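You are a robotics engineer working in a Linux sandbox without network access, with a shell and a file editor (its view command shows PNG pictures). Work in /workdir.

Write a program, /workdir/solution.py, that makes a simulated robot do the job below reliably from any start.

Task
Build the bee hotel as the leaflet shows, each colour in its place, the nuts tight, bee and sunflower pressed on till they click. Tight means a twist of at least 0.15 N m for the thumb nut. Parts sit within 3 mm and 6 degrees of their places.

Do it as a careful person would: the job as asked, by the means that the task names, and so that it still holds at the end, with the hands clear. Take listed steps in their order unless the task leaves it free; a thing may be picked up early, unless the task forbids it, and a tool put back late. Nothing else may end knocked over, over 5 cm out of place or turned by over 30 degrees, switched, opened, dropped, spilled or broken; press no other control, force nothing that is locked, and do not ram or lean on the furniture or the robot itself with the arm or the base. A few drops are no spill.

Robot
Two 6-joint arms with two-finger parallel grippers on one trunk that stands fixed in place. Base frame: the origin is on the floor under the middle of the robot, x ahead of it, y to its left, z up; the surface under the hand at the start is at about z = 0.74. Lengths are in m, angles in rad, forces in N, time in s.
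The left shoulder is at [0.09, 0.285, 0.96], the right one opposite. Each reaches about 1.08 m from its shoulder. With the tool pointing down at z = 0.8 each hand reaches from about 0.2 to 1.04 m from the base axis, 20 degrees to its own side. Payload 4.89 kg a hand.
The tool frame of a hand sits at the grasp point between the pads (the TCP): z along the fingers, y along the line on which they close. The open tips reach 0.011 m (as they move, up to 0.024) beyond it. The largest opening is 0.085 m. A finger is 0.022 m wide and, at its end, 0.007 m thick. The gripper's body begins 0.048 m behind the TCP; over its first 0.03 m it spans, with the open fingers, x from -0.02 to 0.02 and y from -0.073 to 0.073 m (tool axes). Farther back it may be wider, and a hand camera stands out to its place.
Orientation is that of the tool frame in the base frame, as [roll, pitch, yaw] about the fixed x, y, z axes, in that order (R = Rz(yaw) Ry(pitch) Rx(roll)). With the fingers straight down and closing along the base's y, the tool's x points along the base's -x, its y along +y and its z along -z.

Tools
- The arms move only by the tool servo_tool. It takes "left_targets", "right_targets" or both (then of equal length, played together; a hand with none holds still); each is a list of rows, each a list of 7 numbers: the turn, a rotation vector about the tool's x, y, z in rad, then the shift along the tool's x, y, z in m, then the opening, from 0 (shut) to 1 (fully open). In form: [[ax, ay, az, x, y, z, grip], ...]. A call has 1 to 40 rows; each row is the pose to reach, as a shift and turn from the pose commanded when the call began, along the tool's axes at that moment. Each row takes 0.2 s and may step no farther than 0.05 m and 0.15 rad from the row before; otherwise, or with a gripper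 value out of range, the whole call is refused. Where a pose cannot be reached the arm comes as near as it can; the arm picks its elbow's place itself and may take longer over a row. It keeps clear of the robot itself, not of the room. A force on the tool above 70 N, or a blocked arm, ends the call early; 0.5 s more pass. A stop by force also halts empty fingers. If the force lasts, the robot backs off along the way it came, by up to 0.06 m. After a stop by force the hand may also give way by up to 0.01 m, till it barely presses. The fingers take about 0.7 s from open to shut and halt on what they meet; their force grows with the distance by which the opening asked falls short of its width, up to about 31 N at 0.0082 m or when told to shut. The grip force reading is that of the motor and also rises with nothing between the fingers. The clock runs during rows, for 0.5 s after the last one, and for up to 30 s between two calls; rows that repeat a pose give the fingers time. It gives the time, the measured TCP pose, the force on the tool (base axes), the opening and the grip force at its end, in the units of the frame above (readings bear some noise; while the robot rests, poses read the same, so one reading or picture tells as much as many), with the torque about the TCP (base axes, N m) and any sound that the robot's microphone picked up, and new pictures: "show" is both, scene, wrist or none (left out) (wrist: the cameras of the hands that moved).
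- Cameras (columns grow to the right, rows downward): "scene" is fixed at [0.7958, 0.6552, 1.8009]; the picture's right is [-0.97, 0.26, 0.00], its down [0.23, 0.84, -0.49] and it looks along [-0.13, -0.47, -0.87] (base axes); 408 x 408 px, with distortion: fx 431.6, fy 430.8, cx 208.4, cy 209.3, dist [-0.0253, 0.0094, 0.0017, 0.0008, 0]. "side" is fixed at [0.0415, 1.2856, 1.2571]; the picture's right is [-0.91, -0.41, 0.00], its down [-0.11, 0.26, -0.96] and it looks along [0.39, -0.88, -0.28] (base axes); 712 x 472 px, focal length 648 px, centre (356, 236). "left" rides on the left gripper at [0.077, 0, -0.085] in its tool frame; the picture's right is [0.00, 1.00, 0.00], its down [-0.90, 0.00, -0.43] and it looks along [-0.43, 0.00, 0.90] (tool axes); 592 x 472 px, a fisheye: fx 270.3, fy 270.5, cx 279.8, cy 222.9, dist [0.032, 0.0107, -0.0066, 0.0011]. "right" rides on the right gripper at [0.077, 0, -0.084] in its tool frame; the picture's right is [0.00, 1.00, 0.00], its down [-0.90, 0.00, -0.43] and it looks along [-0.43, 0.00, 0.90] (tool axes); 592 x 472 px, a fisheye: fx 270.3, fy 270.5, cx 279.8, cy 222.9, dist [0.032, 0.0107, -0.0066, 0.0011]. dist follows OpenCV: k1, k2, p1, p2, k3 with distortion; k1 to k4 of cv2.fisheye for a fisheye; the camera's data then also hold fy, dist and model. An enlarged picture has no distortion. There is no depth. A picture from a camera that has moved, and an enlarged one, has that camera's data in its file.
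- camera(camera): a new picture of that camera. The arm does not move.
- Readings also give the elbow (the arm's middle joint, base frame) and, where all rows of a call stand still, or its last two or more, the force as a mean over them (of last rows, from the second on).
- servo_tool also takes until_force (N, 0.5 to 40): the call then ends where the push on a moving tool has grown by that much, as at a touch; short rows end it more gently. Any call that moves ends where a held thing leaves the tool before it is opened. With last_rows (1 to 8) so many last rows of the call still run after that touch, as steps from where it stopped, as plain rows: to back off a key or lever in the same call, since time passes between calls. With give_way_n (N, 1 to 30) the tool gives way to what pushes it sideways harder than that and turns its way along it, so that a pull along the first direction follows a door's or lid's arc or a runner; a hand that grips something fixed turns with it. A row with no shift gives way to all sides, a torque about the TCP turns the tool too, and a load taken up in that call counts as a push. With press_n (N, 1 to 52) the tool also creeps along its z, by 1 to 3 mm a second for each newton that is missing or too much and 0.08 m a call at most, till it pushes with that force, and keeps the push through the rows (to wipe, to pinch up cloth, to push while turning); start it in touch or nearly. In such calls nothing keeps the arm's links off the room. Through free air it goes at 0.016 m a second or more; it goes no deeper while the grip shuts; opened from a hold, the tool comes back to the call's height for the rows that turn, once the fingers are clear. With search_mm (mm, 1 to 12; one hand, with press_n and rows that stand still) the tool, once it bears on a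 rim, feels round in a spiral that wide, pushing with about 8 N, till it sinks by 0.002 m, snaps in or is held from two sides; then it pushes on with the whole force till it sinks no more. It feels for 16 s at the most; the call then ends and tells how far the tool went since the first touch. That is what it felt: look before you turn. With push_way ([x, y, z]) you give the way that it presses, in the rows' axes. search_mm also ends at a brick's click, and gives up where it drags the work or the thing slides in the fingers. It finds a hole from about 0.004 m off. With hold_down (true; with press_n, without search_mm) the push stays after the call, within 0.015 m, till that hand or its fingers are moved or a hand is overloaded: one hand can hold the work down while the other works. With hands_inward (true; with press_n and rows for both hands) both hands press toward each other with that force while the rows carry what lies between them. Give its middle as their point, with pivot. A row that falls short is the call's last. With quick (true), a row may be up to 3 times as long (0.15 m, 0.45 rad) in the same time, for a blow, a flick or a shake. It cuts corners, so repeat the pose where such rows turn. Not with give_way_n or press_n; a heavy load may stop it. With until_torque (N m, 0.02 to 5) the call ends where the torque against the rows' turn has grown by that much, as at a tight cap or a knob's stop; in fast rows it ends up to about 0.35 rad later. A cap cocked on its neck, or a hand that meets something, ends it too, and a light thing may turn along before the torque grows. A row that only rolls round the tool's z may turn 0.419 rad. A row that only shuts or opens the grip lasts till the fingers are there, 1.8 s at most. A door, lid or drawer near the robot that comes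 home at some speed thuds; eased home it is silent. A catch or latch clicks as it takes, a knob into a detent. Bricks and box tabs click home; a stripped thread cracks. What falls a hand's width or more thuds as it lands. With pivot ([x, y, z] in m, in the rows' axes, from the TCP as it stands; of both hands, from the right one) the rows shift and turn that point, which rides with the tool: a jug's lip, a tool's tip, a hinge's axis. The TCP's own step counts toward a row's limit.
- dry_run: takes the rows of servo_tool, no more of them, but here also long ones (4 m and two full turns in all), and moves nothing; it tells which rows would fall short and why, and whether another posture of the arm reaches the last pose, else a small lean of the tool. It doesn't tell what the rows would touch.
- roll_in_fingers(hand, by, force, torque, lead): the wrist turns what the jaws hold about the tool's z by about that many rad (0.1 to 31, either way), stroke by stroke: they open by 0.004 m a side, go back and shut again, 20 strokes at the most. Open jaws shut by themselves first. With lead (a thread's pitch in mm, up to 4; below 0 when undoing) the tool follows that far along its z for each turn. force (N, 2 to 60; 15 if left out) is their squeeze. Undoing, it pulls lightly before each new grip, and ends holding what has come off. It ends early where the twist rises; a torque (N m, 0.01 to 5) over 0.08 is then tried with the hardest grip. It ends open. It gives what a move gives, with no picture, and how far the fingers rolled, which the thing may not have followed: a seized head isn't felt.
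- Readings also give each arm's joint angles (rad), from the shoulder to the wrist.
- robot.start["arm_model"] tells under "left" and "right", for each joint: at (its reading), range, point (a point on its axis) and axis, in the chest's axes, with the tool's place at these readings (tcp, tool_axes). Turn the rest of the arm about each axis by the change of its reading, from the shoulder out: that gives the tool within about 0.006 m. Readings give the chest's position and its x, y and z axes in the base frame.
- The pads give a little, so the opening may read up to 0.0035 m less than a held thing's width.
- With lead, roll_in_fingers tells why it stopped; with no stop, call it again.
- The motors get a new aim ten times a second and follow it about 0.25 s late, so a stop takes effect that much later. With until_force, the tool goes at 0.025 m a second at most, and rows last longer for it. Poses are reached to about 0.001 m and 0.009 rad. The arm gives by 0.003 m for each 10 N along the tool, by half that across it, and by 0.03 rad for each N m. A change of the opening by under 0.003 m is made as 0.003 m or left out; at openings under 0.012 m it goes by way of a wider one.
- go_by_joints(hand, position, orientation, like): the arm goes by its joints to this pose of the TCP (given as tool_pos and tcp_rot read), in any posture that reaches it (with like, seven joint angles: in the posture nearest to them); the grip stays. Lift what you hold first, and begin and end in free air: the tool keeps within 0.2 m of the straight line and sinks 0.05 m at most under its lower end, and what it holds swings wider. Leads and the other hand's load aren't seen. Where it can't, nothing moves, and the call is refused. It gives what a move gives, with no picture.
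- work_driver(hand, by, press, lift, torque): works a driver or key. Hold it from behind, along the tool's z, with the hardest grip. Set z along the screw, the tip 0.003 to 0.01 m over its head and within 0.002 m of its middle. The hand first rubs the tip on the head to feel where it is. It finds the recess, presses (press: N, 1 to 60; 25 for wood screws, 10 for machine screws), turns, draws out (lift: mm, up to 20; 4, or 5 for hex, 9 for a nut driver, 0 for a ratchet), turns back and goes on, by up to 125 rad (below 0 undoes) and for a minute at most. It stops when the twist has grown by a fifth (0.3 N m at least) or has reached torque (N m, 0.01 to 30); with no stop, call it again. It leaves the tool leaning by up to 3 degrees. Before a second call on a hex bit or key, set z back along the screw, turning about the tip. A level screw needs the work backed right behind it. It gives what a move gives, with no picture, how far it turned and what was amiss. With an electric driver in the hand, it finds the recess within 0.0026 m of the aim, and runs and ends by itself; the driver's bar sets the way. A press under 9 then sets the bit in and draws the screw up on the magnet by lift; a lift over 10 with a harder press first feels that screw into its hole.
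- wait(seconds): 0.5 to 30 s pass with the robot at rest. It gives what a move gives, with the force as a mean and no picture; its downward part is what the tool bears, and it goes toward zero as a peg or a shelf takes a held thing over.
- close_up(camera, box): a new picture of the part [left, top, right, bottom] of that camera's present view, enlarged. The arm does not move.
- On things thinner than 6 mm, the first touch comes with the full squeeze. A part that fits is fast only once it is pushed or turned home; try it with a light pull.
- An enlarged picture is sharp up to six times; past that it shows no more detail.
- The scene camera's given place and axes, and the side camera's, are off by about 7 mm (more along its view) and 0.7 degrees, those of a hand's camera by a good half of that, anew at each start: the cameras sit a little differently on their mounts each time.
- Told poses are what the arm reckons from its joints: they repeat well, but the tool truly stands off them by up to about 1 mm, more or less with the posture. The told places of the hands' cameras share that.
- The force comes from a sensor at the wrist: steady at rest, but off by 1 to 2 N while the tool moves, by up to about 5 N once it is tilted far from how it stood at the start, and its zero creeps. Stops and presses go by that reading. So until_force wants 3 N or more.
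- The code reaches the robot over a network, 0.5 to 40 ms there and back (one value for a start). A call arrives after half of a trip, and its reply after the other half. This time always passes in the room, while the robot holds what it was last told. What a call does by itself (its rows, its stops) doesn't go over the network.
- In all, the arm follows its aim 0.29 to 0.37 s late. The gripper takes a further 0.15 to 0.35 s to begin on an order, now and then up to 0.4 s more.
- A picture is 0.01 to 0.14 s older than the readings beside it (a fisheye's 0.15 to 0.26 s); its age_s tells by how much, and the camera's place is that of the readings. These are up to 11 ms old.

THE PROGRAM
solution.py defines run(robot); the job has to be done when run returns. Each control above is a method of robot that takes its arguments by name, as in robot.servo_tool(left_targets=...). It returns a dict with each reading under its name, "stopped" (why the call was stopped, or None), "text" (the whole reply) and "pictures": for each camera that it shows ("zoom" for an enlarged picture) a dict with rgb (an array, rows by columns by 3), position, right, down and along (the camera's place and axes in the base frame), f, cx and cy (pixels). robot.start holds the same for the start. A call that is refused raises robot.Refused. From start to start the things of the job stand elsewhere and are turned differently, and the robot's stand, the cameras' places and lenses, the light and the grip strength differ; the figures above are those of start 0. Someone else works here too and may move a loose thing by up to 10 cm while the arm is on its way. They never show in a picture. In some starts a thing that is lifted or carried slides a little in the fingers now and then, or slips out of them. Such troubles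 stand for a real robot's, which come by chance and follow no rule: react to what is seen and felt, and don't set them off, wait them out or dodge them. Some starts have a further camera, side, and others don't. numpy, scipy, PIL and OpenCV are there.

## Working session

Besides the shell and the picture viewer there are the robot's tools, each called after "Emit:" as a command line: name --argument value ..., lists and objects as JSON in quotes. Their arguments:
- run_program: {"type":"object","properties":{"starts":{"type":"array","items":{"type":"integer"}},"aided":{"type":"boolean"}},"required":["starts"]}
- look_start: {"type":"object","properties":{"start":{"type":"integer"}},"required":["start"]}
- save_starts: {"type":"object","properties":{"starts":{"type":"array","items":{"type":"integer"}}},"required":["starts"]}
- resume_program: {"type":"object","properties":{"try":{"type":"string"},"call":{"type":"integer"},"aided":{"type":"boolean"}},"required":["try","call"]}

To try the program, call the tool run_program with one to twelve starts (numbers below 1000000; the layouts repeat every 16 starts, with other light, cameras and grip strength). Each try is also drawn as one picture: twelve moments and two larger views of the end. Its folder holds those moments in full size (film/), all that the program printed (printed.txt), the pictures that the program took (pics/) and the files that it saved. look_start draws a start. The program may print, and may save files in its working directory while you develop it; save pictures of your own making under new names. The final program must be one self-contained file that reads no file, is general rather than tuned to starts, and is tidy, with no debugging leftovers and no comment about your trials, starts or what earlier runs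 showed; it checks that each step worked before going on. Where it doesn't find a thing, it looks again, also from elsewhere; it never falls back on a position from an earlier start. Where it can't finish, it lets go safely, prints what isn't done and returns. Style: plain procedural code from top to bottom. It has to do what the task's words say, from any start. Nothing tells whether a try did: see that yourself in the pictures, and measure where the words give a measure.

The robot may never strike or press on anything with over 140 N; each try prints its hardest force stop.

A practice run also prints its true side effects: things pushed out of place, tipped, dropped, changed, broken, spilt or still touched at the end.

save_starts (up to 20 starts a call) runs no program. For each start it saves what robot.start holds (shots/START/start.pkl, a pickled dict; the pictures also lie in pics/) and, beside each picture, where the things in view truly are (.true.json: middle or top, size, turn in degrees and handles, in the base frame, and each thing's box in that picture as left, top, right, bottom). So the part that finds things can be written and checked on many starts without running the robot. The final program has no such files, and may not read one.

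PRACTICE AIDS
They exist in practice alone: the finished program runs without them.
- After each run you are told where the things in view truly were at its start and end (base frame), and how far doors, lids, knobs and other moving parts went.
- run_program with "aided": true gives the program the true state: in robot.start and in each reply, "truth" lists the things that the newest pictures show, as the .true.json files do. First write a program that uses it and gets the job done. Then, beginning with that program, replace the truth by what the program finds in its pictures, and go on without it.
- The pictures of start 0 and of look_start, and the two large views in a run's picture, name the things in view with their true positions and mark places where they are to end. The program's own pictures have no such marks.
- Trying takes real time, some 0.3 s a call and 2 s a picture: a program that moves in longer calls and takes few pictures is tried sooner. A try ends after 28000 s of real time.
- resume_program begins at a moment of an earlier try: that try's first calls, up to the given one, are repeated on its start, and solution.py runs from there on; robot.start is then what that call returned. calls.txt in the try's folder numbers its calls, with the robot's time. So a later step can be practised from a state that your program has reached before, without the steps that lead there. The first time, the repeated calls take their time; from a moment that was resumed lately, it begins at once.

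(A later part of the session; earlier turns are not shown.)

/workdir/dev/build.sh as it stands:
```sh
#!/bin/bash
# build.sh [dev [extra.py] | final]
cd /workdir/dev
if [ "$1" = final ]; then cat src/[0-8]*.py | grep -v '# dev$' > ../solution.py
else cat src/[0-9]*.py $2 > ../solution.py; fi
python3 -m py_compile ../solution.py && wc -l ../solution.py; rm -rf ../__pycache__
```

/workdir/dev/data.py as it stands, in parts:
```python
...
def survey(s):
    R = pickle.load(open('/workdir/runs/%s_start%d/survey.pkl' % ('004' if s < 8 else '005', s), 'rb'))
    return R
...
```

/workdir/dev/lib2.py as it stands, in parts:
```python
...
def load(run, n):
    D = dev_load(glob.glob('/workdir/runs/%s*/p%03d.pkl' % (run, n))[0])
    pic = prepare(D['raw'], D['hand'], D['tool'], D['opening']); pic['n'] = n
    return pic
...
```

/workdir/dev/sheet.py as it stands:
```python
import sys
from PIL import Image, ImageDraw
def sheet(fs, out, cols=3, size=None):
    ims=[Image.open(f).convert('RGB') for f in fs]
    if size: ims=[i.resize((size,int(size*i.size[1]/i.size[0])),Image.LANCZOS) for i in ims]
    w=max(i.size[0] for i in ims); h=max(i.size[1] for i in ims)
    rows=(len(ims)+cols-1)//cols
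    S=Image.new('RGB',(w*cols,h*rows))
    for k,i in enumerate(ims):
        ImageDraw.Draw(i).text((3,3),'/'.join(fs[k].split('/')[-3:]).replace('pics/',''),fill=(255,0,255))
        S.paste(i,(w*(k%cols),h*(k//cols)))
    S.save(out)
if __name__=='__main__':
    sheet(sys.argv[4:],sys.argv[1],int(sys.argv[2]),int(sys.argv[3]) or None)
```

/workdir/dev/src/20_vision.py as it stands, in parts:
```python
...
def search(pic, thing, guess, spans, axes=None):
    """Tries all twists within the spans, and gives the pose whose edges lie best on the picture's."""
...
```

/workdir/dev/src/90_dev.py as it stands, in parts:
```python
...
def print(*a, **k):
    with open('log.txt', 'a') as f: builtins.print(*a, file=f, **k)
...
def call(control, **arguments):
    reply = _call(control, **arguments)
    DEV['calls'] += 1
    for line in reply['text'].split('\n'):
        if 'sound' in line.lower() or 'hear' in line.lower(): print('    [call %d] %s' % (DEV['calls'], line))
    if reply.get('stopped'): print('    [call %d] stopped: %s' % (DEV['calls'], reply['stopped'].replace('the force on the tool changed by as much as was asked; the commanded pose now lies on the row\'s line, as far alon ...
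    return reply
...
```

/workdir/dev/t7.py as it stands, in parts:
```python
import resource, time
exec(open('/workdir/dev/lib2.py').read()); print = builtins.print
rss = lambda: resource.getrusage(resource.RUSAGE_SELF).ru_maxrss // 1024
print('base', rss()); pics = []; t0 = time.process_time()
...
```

```bash
cd /workdir/dev; python3 - <<'EOF'
import pickle
fs=[round(pickle.load(open('/workdir/runs/020_start%d/p001.pkl'%s,'rb'))['raw']['f'],3) for s in (24,26,32)]; print(fs)
p='x5.py'; s=open(p).read()
s=s.replace("""    import re
    start = int(re.search(r'start(\\d+)', os.getcwd()).group(1)); rng = np.random.default_rng(start)
""","""    f = round(robot.start['pictures']['left']['f'], 3); rng = np.random.default_rng(int(f * 1000))
""").replace("real = start < 36","real = f in %r"%fs)
open(p,'w').write(s)
EOF
./build.sh dev x5.py
```

```text
[270.3, 270.3, 270.3]
1581 ../solution.py
```

Emit:
run_program --starts '[24,26,32,36,37,38]'

```text
start 24: the program ran to its end; ended at 1501 s after 621 calls; force stops 0; side effects: none; picture: runs/021_start24/film.png
truly, at the start (base frame, m): hexagon back board middle [0.782, -0.069, 0.785], turned -93.0 degrees; brown bamboo cane middle [0.818, 0.228, 0.767], turned 136.0 degrees; beige bamboo cane middle [0.986, 0.187, 0.767], turned 103.0 degrees; green bamboo cane middle [0.786, 0.408, 0.767], turned -122.0 degrees; beige bamboo cane middle [0.735, 0.506, 0.767], turned 73.0 degrees; green bamboo cane middle [0.767, 0.333, 0.767], turned -144.0 degrees; beige bamboo cane middle [0.572, 0.252, 0.767], turned -16.0 degrees; green bamboo cane middle [0.77, 0.253, 0.767], turned 69.0 degrees; yellow wall slat middle [0.674, 0.168, 0.781], turned -93.0 degrees; yellow wall slat middle [0.716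, 0.165, 0.781], turned -93.0 degrees; yellow wall slat middle [0.758, 0.163, 0.781], turned -93.0 degrees; white wall slat middle [0.569, -0.226, 0.781], turned -92.0 degrees; white wall slat middle [0.611, -0.227, 0.781], turned -92.0 degrees; white wall slat middle [0.653, -0.228, 0.781], turned -92.0 degrees; hexagon rim middle [0.616, -0.423, 0.747], turned -59.0 degrees; thumb nut middle [0.536, 0.087, 0.747], turned -79.0 degrees
truly, at the end (base frame, m): hexagon back board middle [0.782, -0.069, 0.785], turned -93.0 degrees; brown bamboo cane middle [0.818, 0.228, 0.767], turned 132.0 degrees; beige bamboo cane middle [0.986, 0.187, 0.767], turned 103.0 degrees; green bamboo cane middle [0.786, 0.408, 0.767], turned -122.0 degrees; beige bamboo cane middle [0.735, 0.506, 0.767], turned 73.0 degrees; green bamboo cane middle [0.765, 0.332, 0.767], turned -156.0 degrees; beige bamboo cane middle [0.626, 0.218, 0.751], turned -41.0 degrees; green bamboo cane middle [0.77, 0.253, 0.767], turned 69.0 degrees; yellow wall slat middle [0.674, 0.168, 0.781], turned -93.0 degrees; yellow wall slat middle [0.716, 0.165, 0.781], turned -93.0 degrees; yellow wall slat middle [0.758, 0.163, 0.781], turned -93.0 degrees; white wall slat middle [0.571, -0.226, 0.781], turned -93.0 degrees; white wall slat middle [0.612, -0.227, 0.781], turned -92.0 degrees; white wall slat middle [0.654, -0.229, 0.781], turned -92.0 degrees; hexagon rim middle [0.616, -0.423, 0.747], turned -59.0 degrees; thumb nut middle [0.536, 0.087, 0.747], turned -79.0 degrees

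start 26: the program ran to its end; ended at 1572 s after 652 calls; force stops 0; side effects: none; picture: runs/021_start26/film.png
truly, at the start (base frame, m): hexagon back board middle [0.751, -0.045, 0.785], turned -90.0 degrees; brown bamboo cane middle [0.85, 0.327, 0.767], turned 92.0 degrees; beige bamboo cane middle [0.732, 0.152, 0.767], turned 3.0 degrees; green bamboo cane middle [0.694, 0.309, 0.767], turned 45.0 degrees; beige bamboo cane middle [0.78, 0.36, 0.767], turned -81.0 degrees; green bamboo cane middle [0.792, 0.158, 0.767], turned -179.0 degrees; beige bamboo cane middle [0.833, 0.148, 0.767], turned 83.0 degrees; green bamboo cane middle [0.839, 0.442, 0.767], turned 167.0 degrees; yellow wall slat middle [0.562, 0.143, 0.781], turned -82.0 degrees; yellow wall slat middle [0.603, 0.148, 0.781], turned -82.0 degrees; yellow wall slat middle [0.645, 0.154, 0.781], turned -82.0 degrees; white wall slat middle [0.667, -0.223, 0.781], turned -107.0 degrees; white wall slat middle [0.707, -0.235, 0.781], turned -107.0 degrees; white wall slat middle [0.747, -0.247, 0.781], turned -107.0 degrees; hexagon rim middle [0.74, -0.449, 0.747], turned -86.0 degrees; thumb nut middle [0.896, -0.077, 0.747], turned -146.0 degrees
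truly, at the end (base frame, m): hexagon back board middle [0.751, -0.045, 0.785], turned -90.0 degrees; brown bamboo cane middle [0.849, 0.327, 0.767], turned 93.0 degrees; beige bamboo cane middle [0.731, 0.151, 0.767], turned 0.0 degrees; green bamboo cane middle [0.693, 0.314, 0.767], turned 43.0 degrees; beige bamboo cane middle [0.78, 0.36, 0.767], turned -81.0 degrees; green bamboo cane middle [0.792, 0.158, 0.767], turned -179.0 degrees; beige bamboo cane middle [0.833, 0.148, 0.767], turned 83.0 degrees; green bamboo cane middle [0.839, 0.442, 0.767], turned 167.0 degrees; yellow wall slat middle [0.562, 0.144, 0.781], turned -84.0 degrees; yellow wall slat middle [0.604, 0.148, 0.781], turned -83.0 degrees; yellow wall slat middle [0.645, 0.154, 0.781], turned -83.0 degrees; white wall slat middle [0.666, -0.221, 0.781], turned -108.0 degrees; white wall slat middle [0.706, -0.235, 0.781], turned -107.0 degrees; white wall slat middle [0.746, -0.247, 0.781], turned -107.0 degrees; hexagon rim middle [0.74, -0.449, 0.747], turned -86.0 degrees; thumb nut middle [0.896, -0.077, 0.747], turned -146.0 degrees

start 32: the program ran to its end; ended at 1617 s after 657 calls; force stops 0; side effects: none; picture: runs/021_start32/film.png
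truly, at the start (base frame, m): hexagon back board middle [0.478, -0.015, 0.785], turned 99.0 degrees; brown bamboo cane middle [0.801, 0.171, 0.767], turned 94.0 degrees; beige bamboo cane middle [0.724, 0.496, 0.767], turned 24.0 degrees; green bamboo cane middle [0.839, 0.285, 0.767], turned -66.0 degrees; beige bamboo cane middle [0.705, 0.413, 0.767], turned 133.0 degrees; green bamboo cane middle [0.452, 0.12, 0.767], turned -70.0 degrees; beige bamboo cane middle [0.739, -0.07, 0.767], turned -67.0 degrees; green bamboo cane middle [0.647, 0.432, 0.767], turned 101.0 degrees; yellow wall slat middle [0.616, 0.15, 0.781], turned -90.0 degrees; yellow wall slat middle [0.658, 0.15, 0.781], turned -90.0 degrees; yellow wall slat middle [0.7, 0.15, 0.781], turned -90.0 degrees; white wall slat middle [0.598, -0.182, 0.781], turned -95.0 degrees; white wall slat middle [0.639, -0.185, 0.781], turned -95.0 degrees; white wall slat middle [0.681, -0.188, 0.781], turned -95.0 degrees; hexagon rim middle [0.889, -0.457, 0.747], turned -28.0 degrees; thumb nut middle [0.806, 0.11, 0.747], turned -76.0 degrees
truly, at the end (base frame, m): hexagon back board middle [0.478, -0.015, 0.785], turned 99.0 degrees; brown bamboo cane middle [0.8, 0.172, 0.767], turned 99.0 degrees; beige bamboo cane middle [0.724, 0.496, 0.767], turned 24.0 degrees; green bamboo cane middle [0.839, 0.285, 0.767], turned -66.0 degrees; beige bamboo cane middle [0.703, 0.414, 0.767], turned 128.0 degrees; green bamboo cane middle [0.452, 0.119, 0.767], turned -51.0 degrees; beige bamboo cane middle [0.739, -0.07, 0.767], turned -67.0 degrees; green bamboo cane middle [0.647, 0.432, 0.767], turned 101.0 degrees; yellow wall slat middle [0.611, 0.15, 0.763], turned -88.0 degrees; yellow wall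 slat middle [0.659, 0.149, 0.781], turned -90.0 degrees; yellow wall slat middle [0.7, 0.15, 0.781], turned -90.0 degrees; white wall slat middle [0.51, -0.139, 0.745], turned 2.0 degrees; white wall slat middle [0.64, -0.183, 0.781], turned -95.0 degrees; white wall slat middle [0.682, -0.188, 0.781], turned -95.0 degrees; hexagon rim middle [0.889, -0.457, 0.747], turned -28.0 degrees; thumb nut middle [0.806, 0.11, 0.747], turned -76.0 degrees

start 36: the program ran to its end; ended at 1495 s after 638 calls; force stops 0; side effects: none; picture: runs/021_start36/film.png
truly, at the start (base frame, m): hexagon back board middle [0.727, -0.211, 0.785], turned -97.0 degrees; brown bamboo cane middle [0.971, 0.182, 0.767], turned 155.0 degrees; beige bamboo cane middle [0.95, 0.049, 0.767], turned 178.0 degrees; green bamboo cane middle [0.882, -0.083, 0.767], turned 17.0 degrees; beige bamboo cane middle [0.637, 0.182, 0.767], turned 79.0 degrees; green bamboo cane middle [0.554, 0.016, 0.767], turned 138.0 degrees; beige bamboo cane middle [0.915, 0.097, 0.767], turned -22.0 degrees; green bamboo cane middle [0.824, 0.156, 0.767], turned 4.0 degrees; yellow wall slat middle [0.677, -0.003, 0.781], turned -78.0 degrees; yellow wall slat middle [0.718, 0.007, 0.781], turned -78.0 degrees; yellow wall slat middle [0.759, 0.016, 0.781], turned -78.0 degrees; white wall slat middle [0.621, -0.39, 0.781], turned -105.0 degrees; white wall slat middle [0.662, -0.4, 0.781], turned -105.0 degrees; white wall slat middle [0.702, -0.411, 0.781], turned -105.0 degrees; hexagon rim middle [0.871, -0.652, 0.747], turned -43.0 degrees; thumb nut middle [0.582, 0.139, 0.747], turned -22.0 degrees
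truly, at the end (base frame, m): hexagon back board middle [0.727, -0.211, 0.785], turned -97.0 degrees; brown bamboo cane middle [0.97, 0.182, 0.767], turned 157.0 degrees; beige bamboo cane middle [0.95, 0.049, 0.767], turned 178.0 degrees; green bamboo cane middle [0.882, -0.083, 0.767], turned 17.0 degrees; beige bamboo cane middle [0.636, 0.181, 0.767], turned 78.0 degrees; green bamboo cane middle [0.552, 0.016, 0.767], turned 138.0 degrees; beige bamboo cane middle [0.915, 0.097, 0.767], turned -22.0 degrees; green bamboo cane middle [0.824, 0.156, 0.767], turned 4.0 degrees; yellow wall slat middle [0.677, -0.002, 0.781], turned -78.0 degrees; yellow wall slat middle [0.718, 0.007, 0.781], turned -78.0 degrees; yellow wall slat middle [0.759, 0.015, 0.781], turned -78.0 degrees; white wall slat middle [0.62, -0.389, 0.781], turned -106.0 degrees; white wall slat middle [0.66, -0.4, 0.781], turned -105.0 degrees; white wall slat middle [0.701, -0.411, 0.781], turned -105.0 degrees; hexagon rim middle [0.871, -0.652, 0.747], turned -43.0 degrees; thumb nut middle [0.582, 0.139, 0.747], turned -23.0 degrees

start 37: the program ran to its end; ended at 1521 s after 630 calls; force stops 0; side effects: none; picture: runs/021_start37/film.png
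truly, at the start (base frame, m): hexagon back board middle [0.779, -0.143, 0.785], turned -4.0 degrees; brown bamboo cane middle [0.777, 0.418, 0.767], turned 108.0 degrees; beige bamboo cane middle [0.618, 0.204, 0.767], turned -45.0 degrees; green bamboo cane middle [0.607, -0.042, 0.767], turned 104.0 degrees; beige bamboo cane middle [0.542, 0.066, 0.767], turned 50.0 degrees; green bamboo cane middle [0.732, 0.29, 0.767], turned -80.0 degrees; beige bamboo cane middle [0.497, 0.255, 0.767], turned -3.0 degrees; green bamboo cane middle [0.81, 0.166, 0.767], turned 19.0 degrees; yellow wall slat middle [0.621, 0.097, 0.781], turned -114.0 degrees; yellow wall slat middle [0.659, 0.079, 0.781], turned -114.0 degrees; yellow wall slat middle [0.697, 0.062, 0.781], turned -114.0 degrees; white wall slat middle [0.604, -0.358, 0.781], turned -69.0 degrees; white wall slat middle [0.643, -0.343, 0.781], turned -69.0 degrees; white wall slat middle [0.682, -0.327, 0.781], turned -69.0 degrees; hexagon rim middle [0.644, -0.601, 0.747], turned 156.0 degrees; thumb nut middle [0.644, -0.132, 0.747], turned -157.0 degrees
truly, at the end (base frame, m): hexagon back board middle [0.779, -0.143, 0.785], turned -4.0 degrees; brown bamboo cane middle [0.775, 0.417, 0.767], turned 108.0 degrees; beige bamboo cane middle [0.618, 0.204, 0.767], turned -45.0 degrees; green bamboo cane middle [0.607, -0.041, 0.767], turned 102.0 degrees; beige bamboo cane middle [0.542, 0.066, 0.767], turned 50.0 degrees; green bamboo cane middle [0.732, 0.29, 0.767], turned -80.0 degrees; beige bamboo cane middle [0.497, 0.254, 0.767], turned -2.0 degrees; green bamboo cane middle [0.81, 0.166, 0.767], turned 19.0 degrees; yellow wall slat middle [0.619, 0.095, 0.781], turned -116.0 degrees;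 yellow wall slat middle [0.658, 0.079, 0.781], turned -115.0 degrees; yellow wall slat middle [0.696, 0.062, 0.781], turned -114.0 degrees; white wall slat middle [0.603, -0.357, 0.781], turned -69.0 degrees; white wall slat middle [0.643, -0.343, 0.781], turned -69.0 degrees; white wall slat middle [0.682, -0.327, 0.781], turned -69.0 degrees; hexagon rim middle [0.644, -0.601, 0.747], turned 156.0 degrees; thumb nut middle [0.644, -0.133, 0.747], turned -157.0 degrees

start 38: the program ran to its end; ended at 1497 s after 635 calls; force stops 0; side effects: none; picture: runs/021_start38/film.png
truly, at the start (base frame, m): hexagon back board middle [0.733, -0.132, 0.785], turned -88.0 degrees; brown bamboo cane middle [0.933, 0.114, 0.767], turned -89.0 degrees; beige bamboo cane middle [0.738, 0.402, 0.767], turned -152.0 degrees; green bamboo cane middle [0.568, 0.251, 0.767], turned -5.0 degrees; beige bamboo cane middle [0.84, 0.118, 0.767], turned 14.0 degrees; green bamboo cane middle [0.536, -0.008, 0.767], turned -124.0 degrees; beige bamboo cane middle [0.734, 0.265, 0.767], turned 36.0 degrees; green bamboo cane middle [0.609, 0.052, 0.767], turned -36.0 degrees; yellow wall slat middle [0.667, 0.096, 0.781], turned -93.0 degrees; yellow wall slat middle [0.709, 0.094, 0.781], turned -93.0 degrees; yellow wall slat middle [0.751, 0.091, 0.781], turned -93.0 degrees; white wall slat middle [0.629, -0.366, 0.781], turned -88.0 degrees; white wall slat middle [0.671, -0.364, 0.781], turned -88.0 degrees; white wall slat middle [0.713, -0.363, 0.781], turned -88.0 degrees; hexagon rim middle [0.586, -0.575, 0.747], turned -36.0 degrees; thumb nut middle [0.492, 0.123, 0.747], turned -100.0 degrees
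truly, at the end (base frame, m): hexagon back board middle [0.733, -0.132, 0.785], turned -88.0 degrees; brown bamboo cane middle [0.934, 0.113, 0.767], turned -88.0 degrees; beige bamboo cane middle [0.738, 0.402, 0.767], turned -152.0 degrees; green bamboo cane middle [0.568, 0.251, 0.767], turned -5.0 degrees; beige bamboo cane middle [0.84, 0.118, 0.767], turned 14.0 degrees; green bamboo cane middle [0.534, -0.01, 0.767], turned -122.0 degrees; beige bamboo cane middle [0.731, 0.265, 0.767], turned 36.0 degrees; green bamboo cane middle [0.609, 0.052, 0.767], turned -36.0 degrees; yellow wall slat middle [0.668, 0.096, 0.781], turned -93.0 degrees; yellow wall slat middle [0.709, 0.094, 0.781], turned -93.0 degrees; yellow wall slat middle [0.751, 0.091, 0.781], turned -93.0 degrees; white wall slat middle [0.628, -0.366, 0.781], turned -88.0 degrees; white wall slat middle [0.671, -0.364, 0.781], turned -88.0 degrees; white wall slat middle [0.713, -0.363, 0.781], turned -88.0 degrees; hexagon rim middle [0.586, -0.575, 0.747], turned -36.0 degrees; thumb nut middle [0.493, 0.124, 0.747], turned -99.0 degrees
```

```bash
cd /workdir; for f in runs/021*/log.txt; do echo == $f $(grep -c '^pick' $f); grep -A3 '^Trouble' $f | grep -E '^Trouble|\(v' | sed 's/the left hand was held up on its way: //; s/; the commanded pose is now the measured one//' | tr -d '\n' | sed 's/Trouble/\nT/g; s/   */ /g' | cut -c1-150; echo; done
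```

```text
== runs/021_start24/log.txt 35

T: the right hand was held up on its way: stopped in row 6 (right hand): the held thing left the tool sunflower [ 791. -242. 877.] (v062 call 192) (v0
T: the right hand was held up on its way: stopped in row 13 (right hand): the held thing left the tool beige cane [571. 249. 900.] (v127 call 449) (v1

== runs/021_start26/log.txt 36

== runs/021_start32/log.txt 37

T: stopped in row 21 (left hand): the held thing left the tool white slat [502. -75. 912.] (v049 call 148) (v050 call 151)
T: the yellow slat is not where it was yellow slat [618. 150. 892.] (v125 call 450) (v126 call 453)
T: the right hand was held up on its way: stopped in row 21 (right hand): the held thing left the tool bee [ 655. -338. 875.] (v166 call 614) (v167 ca

== runs/021_start36/log.txt 36

== runs/021_start37/log.txt 37

T: the nut is not where it was nut [ 565. -113. 783.] (v102 call 340) (v103 call 343)

== runs/021_start38/log.txt 37
```

```bash
cd /workdir; R=runs/021_start; python3 dev/sheet.py pics/s.png 4 400 ${R}24/v06{2,3}.jpg ${R}24/v12{7,8}.jpg ${R}32/v0{49,50}.jpg ${R}32/v12{4,5,6}.jpg ${R}32/v16{6,7}.jpg ${R}37/v102.jpg; grep -B22 'yellow slat is not where' ${R}32/log.txt | grep -v '(v' | cut -c1-130 | tail -14; grep -n 'pick yellow' -A22 ${R}32/log.txt | grep -E 'pick yellow|in hand|lowered' | cut -c1-110 | tail -32 | head -18
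```

```text
    [call 425] stopped: stopped in row 10 (right hand): touch
  lowered True [-0.08  0.34 -1.  ] [0.7 0.8 0. ]
pick brown cane left 0.0 1.6 True [802. 171.]
  shares [1. 1.]  locate brown cane score 0.87 share 1.00 hits 106 [-0.22  0.32  0.04] 0.0
  shares [1. 1.]  locate brown cane score 0.90 share 1.00 hits 106 [-0.04 -0.18 -0.  ] 0.0
  shut 22.3 42.2 [ 0.1 -0.8  1. ] [-0.13  0.13  0.4 ]
  in hand share 0.99 hits 70 [-0.45  0.72  0.15] [-0.0039 -0.0034  0.0001]
  in hand share 1.00 hits 72 [ 0.08 -0.08  0.03] [-0.0004 -0.0007  0.0001]
  lowered False [-0.3  -0.49 14.41] [ 0.2 -0.3  0.6]
    [call 441] stopped: stopped in row 10 (left hand): touch
  lowered True [-0.36  0.7  -0.19] [ 0.2 -0.5  1.6]
pick yellow slat right 0.0 2.6 True [618. 150.]
  shares [0.45 0.  ]  locate yellow slat score 0.67 share 0.45 hits 20 [ 14.58 -11.22   0.54] 1.6
Trouble: the yellow slat is not where it was yellow slat [618. 150. 892.]
237-  in hand share 1.00 hits 71 [0.27 0.4  0.18] [ 0.0007  0.0038 -0.0021]
239-  lowered False [-0.52  0.28 14.05] [ 0.  -0.4  0.1]
241-  lowered True [ 0.58 -0.26  0.25] [-0.2 -0.7  1.6]
248-  in hand share 1.00 hits 70 [-0.61  0.21  0.57] [-0.0027  0.0001  0.0001]
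250-  in hand share 1.00 hits 72 [ 0.21 -0.3  -0.19] [ 0.0006 -0.      0.0001]
279:pick yellow slat left 0.0 2.6 True [617. 150.]
285-  in hand share 0.97 hits 72 [ 0.62 -1.25  2.82] [ 0.0011 -0.0123  0.0009]
287-  in hand share 0.63 hits 46 [-4.15  1.68  5.26] [ 0.0073 -0.0922  0.0008]
288-  in hand share 0.32 hits 12 [14.7  -0.09 14.5 ] [-0.     -0.3076 -0.0014]
290-  lowered False [ 0.03 -0.39 14.08] [ 0.2 -0.7  0.3]
292-  lowered True [ 0.43 -0.46 10.28] [ 0.2 -1.1  1.2]
299-  in hand share 1.00 hits 33 [ 0.16  0.   -0.23] [-0.     -0.0022 -0.0001]
301-  in hand share 0.84 hits 32 [-0.78 -0.01  3.94] [ 0.001   0.0131 -0.0057]
346:pick yellow slat right 0.0 2.6 True [618. 150.]
358-  in hand share 0.96 hits 69 [ 0.87  0.89 -0.72] [ 0.0017 -0.008   0.    ]
360-  in hand share 1.00 hits 69 [-1.44 -0.8   1.24] [ 0.0001  0.0083 -0.0001]
362-  lowered False [ 0.04  0.15 14.29] [ 0.2 -0.5  0.8]
363-  lowered False [-0.28  0.68 -0.5 ] [-0.9 -0.2  5.4]
```

View /workdir/pics/s.png

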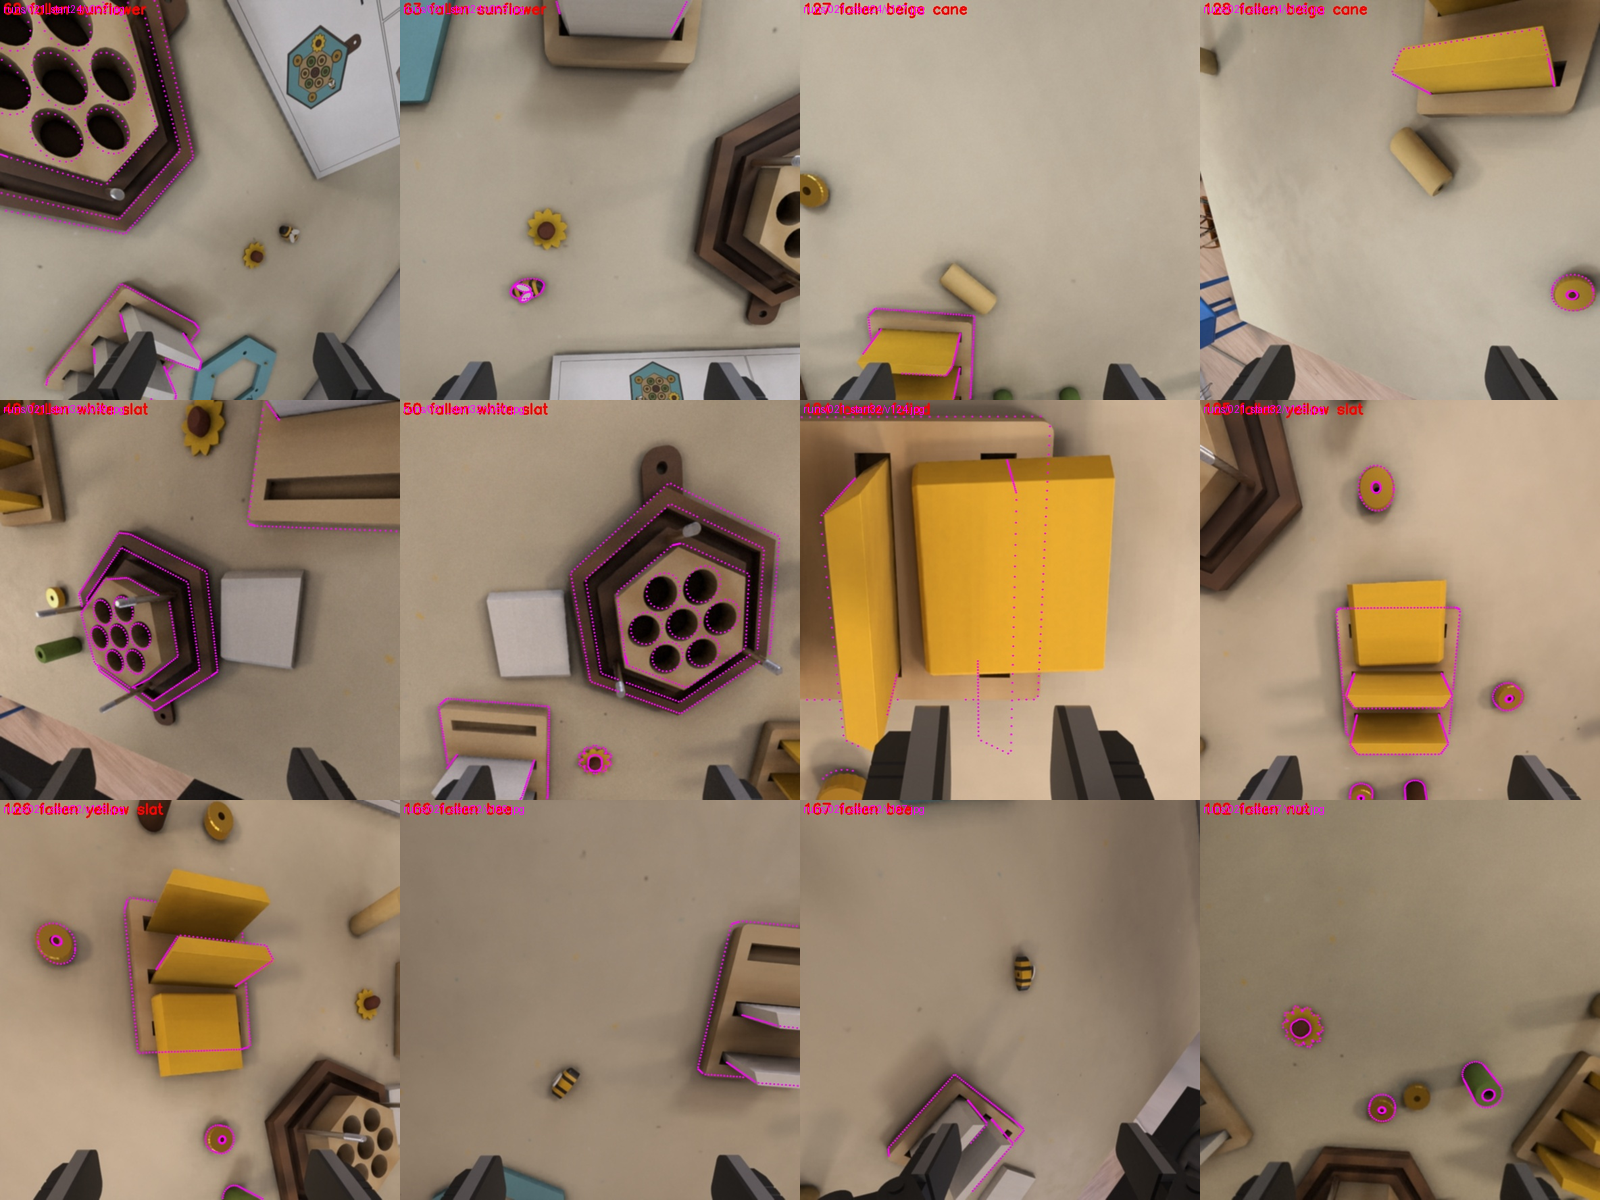

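```bash
cd /workdir
sed -n '285,293p' runs/021_start32/log.txt | cut -c1-110; grep -n 'inhand\|v0[78][0-9]' runs/021_start32/log.txt | sed -n '1,40p' | awk -F: '$1>283 && $1<295'; python3 - <<'EOF'
import pickle
D=pickle.load(open('/workdir/runs/004_start0/survey.pkl','rb'))
print(type(D), D[0].keys() if isinstance(D[0],dict) else '')
import glob
f=glob.glob('/workdir/shots/*/start.pkl')[0]; S=pickle.load(open(f,'rb'))
print(S['arm_model']['left']['range'], S['arm_model']['right']['range'], S['arm_model']['left']['at'])
EOF
```

```text
  in hand share 0.97 hits 72 [ 0.62 -1.25  2.82] [ 0.0011 -0.0123  0.0009]
      (v106 call 374)
  in hand share 0.63 hits 46 [-4.15  1.68  5.26] [ 0.0073 -0.0922  0.0008]
  in hand share 0.32 hits 12 [14.7  -0.09 14.5 ] [-0.     -0.3076 -0.0014]
      (v107 call 377)
  lowered False [ 0.03 -0.39 14.08] [ 0.2 -0.7  0.3]
    [call 379] stopped: stopped in row 6 (left hand): touch
  lowered True [ 0.43 -0.46 10.28] [ 0.2 -1.1  1.2]
pick sunflower right 0.0 0.8 True [649. -81.]
<class 'list'> dict_keys(['stopped', 'text', 'time_s', 'left_tool_pos', 'left_tcp_rot', 'left_ft_force', 'left_mean force', 'left_torque', 'left_grip_width', 'left_grip_force', 'left_joint angles', 'left_elbow', 'right_tool_pos', 'right_tcp_rot', 'right_ft_force', 'right_mean force', 'right_torque', 'right_grip_width', 'right_grip_force', 'right_joint angles', 'right_elbow', "left joints allow a turn about the tool's z of", "right joints allow a turn about the tool's z of", 'chest position', 'chest axes', 'pictures'])
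[[-2.96706, 2.96706], [-1.65806, 1.95477], [0.0, 0.0], [0.03491, 2.86234], [-1.15192, 4.76475], [-2.96706, 2.96706], [-3.05433, 3.05433]] [[-2.96706, 2.96706], [-1.65806, 1.95477], [0.0, 0.0], [0.03491, 2.86234], [-1.15192, 4.76475], [-2.96706, 2.96706], [-3.05433, 3.05433]] [0.01344, 0.15429, 0.0, 1.81375, 1.96768, 1.57132, 0.01361]
```

```bash
cd /workdir; wc -l dev/src/*; cat dev/build.sh
```

```text
  231 dev/src/10_shapes.py
  330 dev/src/20_vision.py
  197 dev/src/30_arms.py
  127 dev/src/40_plan.py
   18 dev/src/45_leaflet.py
  206 dev/src/50_look.py
  114 dev/src/60_handle.py
  184 dev/src/70_fit.py
   80 dev/src/80_run.py
   51 dev/src/90_dev.py
 1538 total
#!/bin/bash
# build.sh [dev [extra.py] | final]
cd /workdir/dev
if [ "$1" = final ]; then cat src/[0-8]*.py | grep -v '# dev$' > ../solution.py
else cat src/[0-9]*.py $2 > ../solution.py; fi
python3 -m py_compile ../solution.py && wc -l ../solution.py; rm -rf ../__pycache__
```

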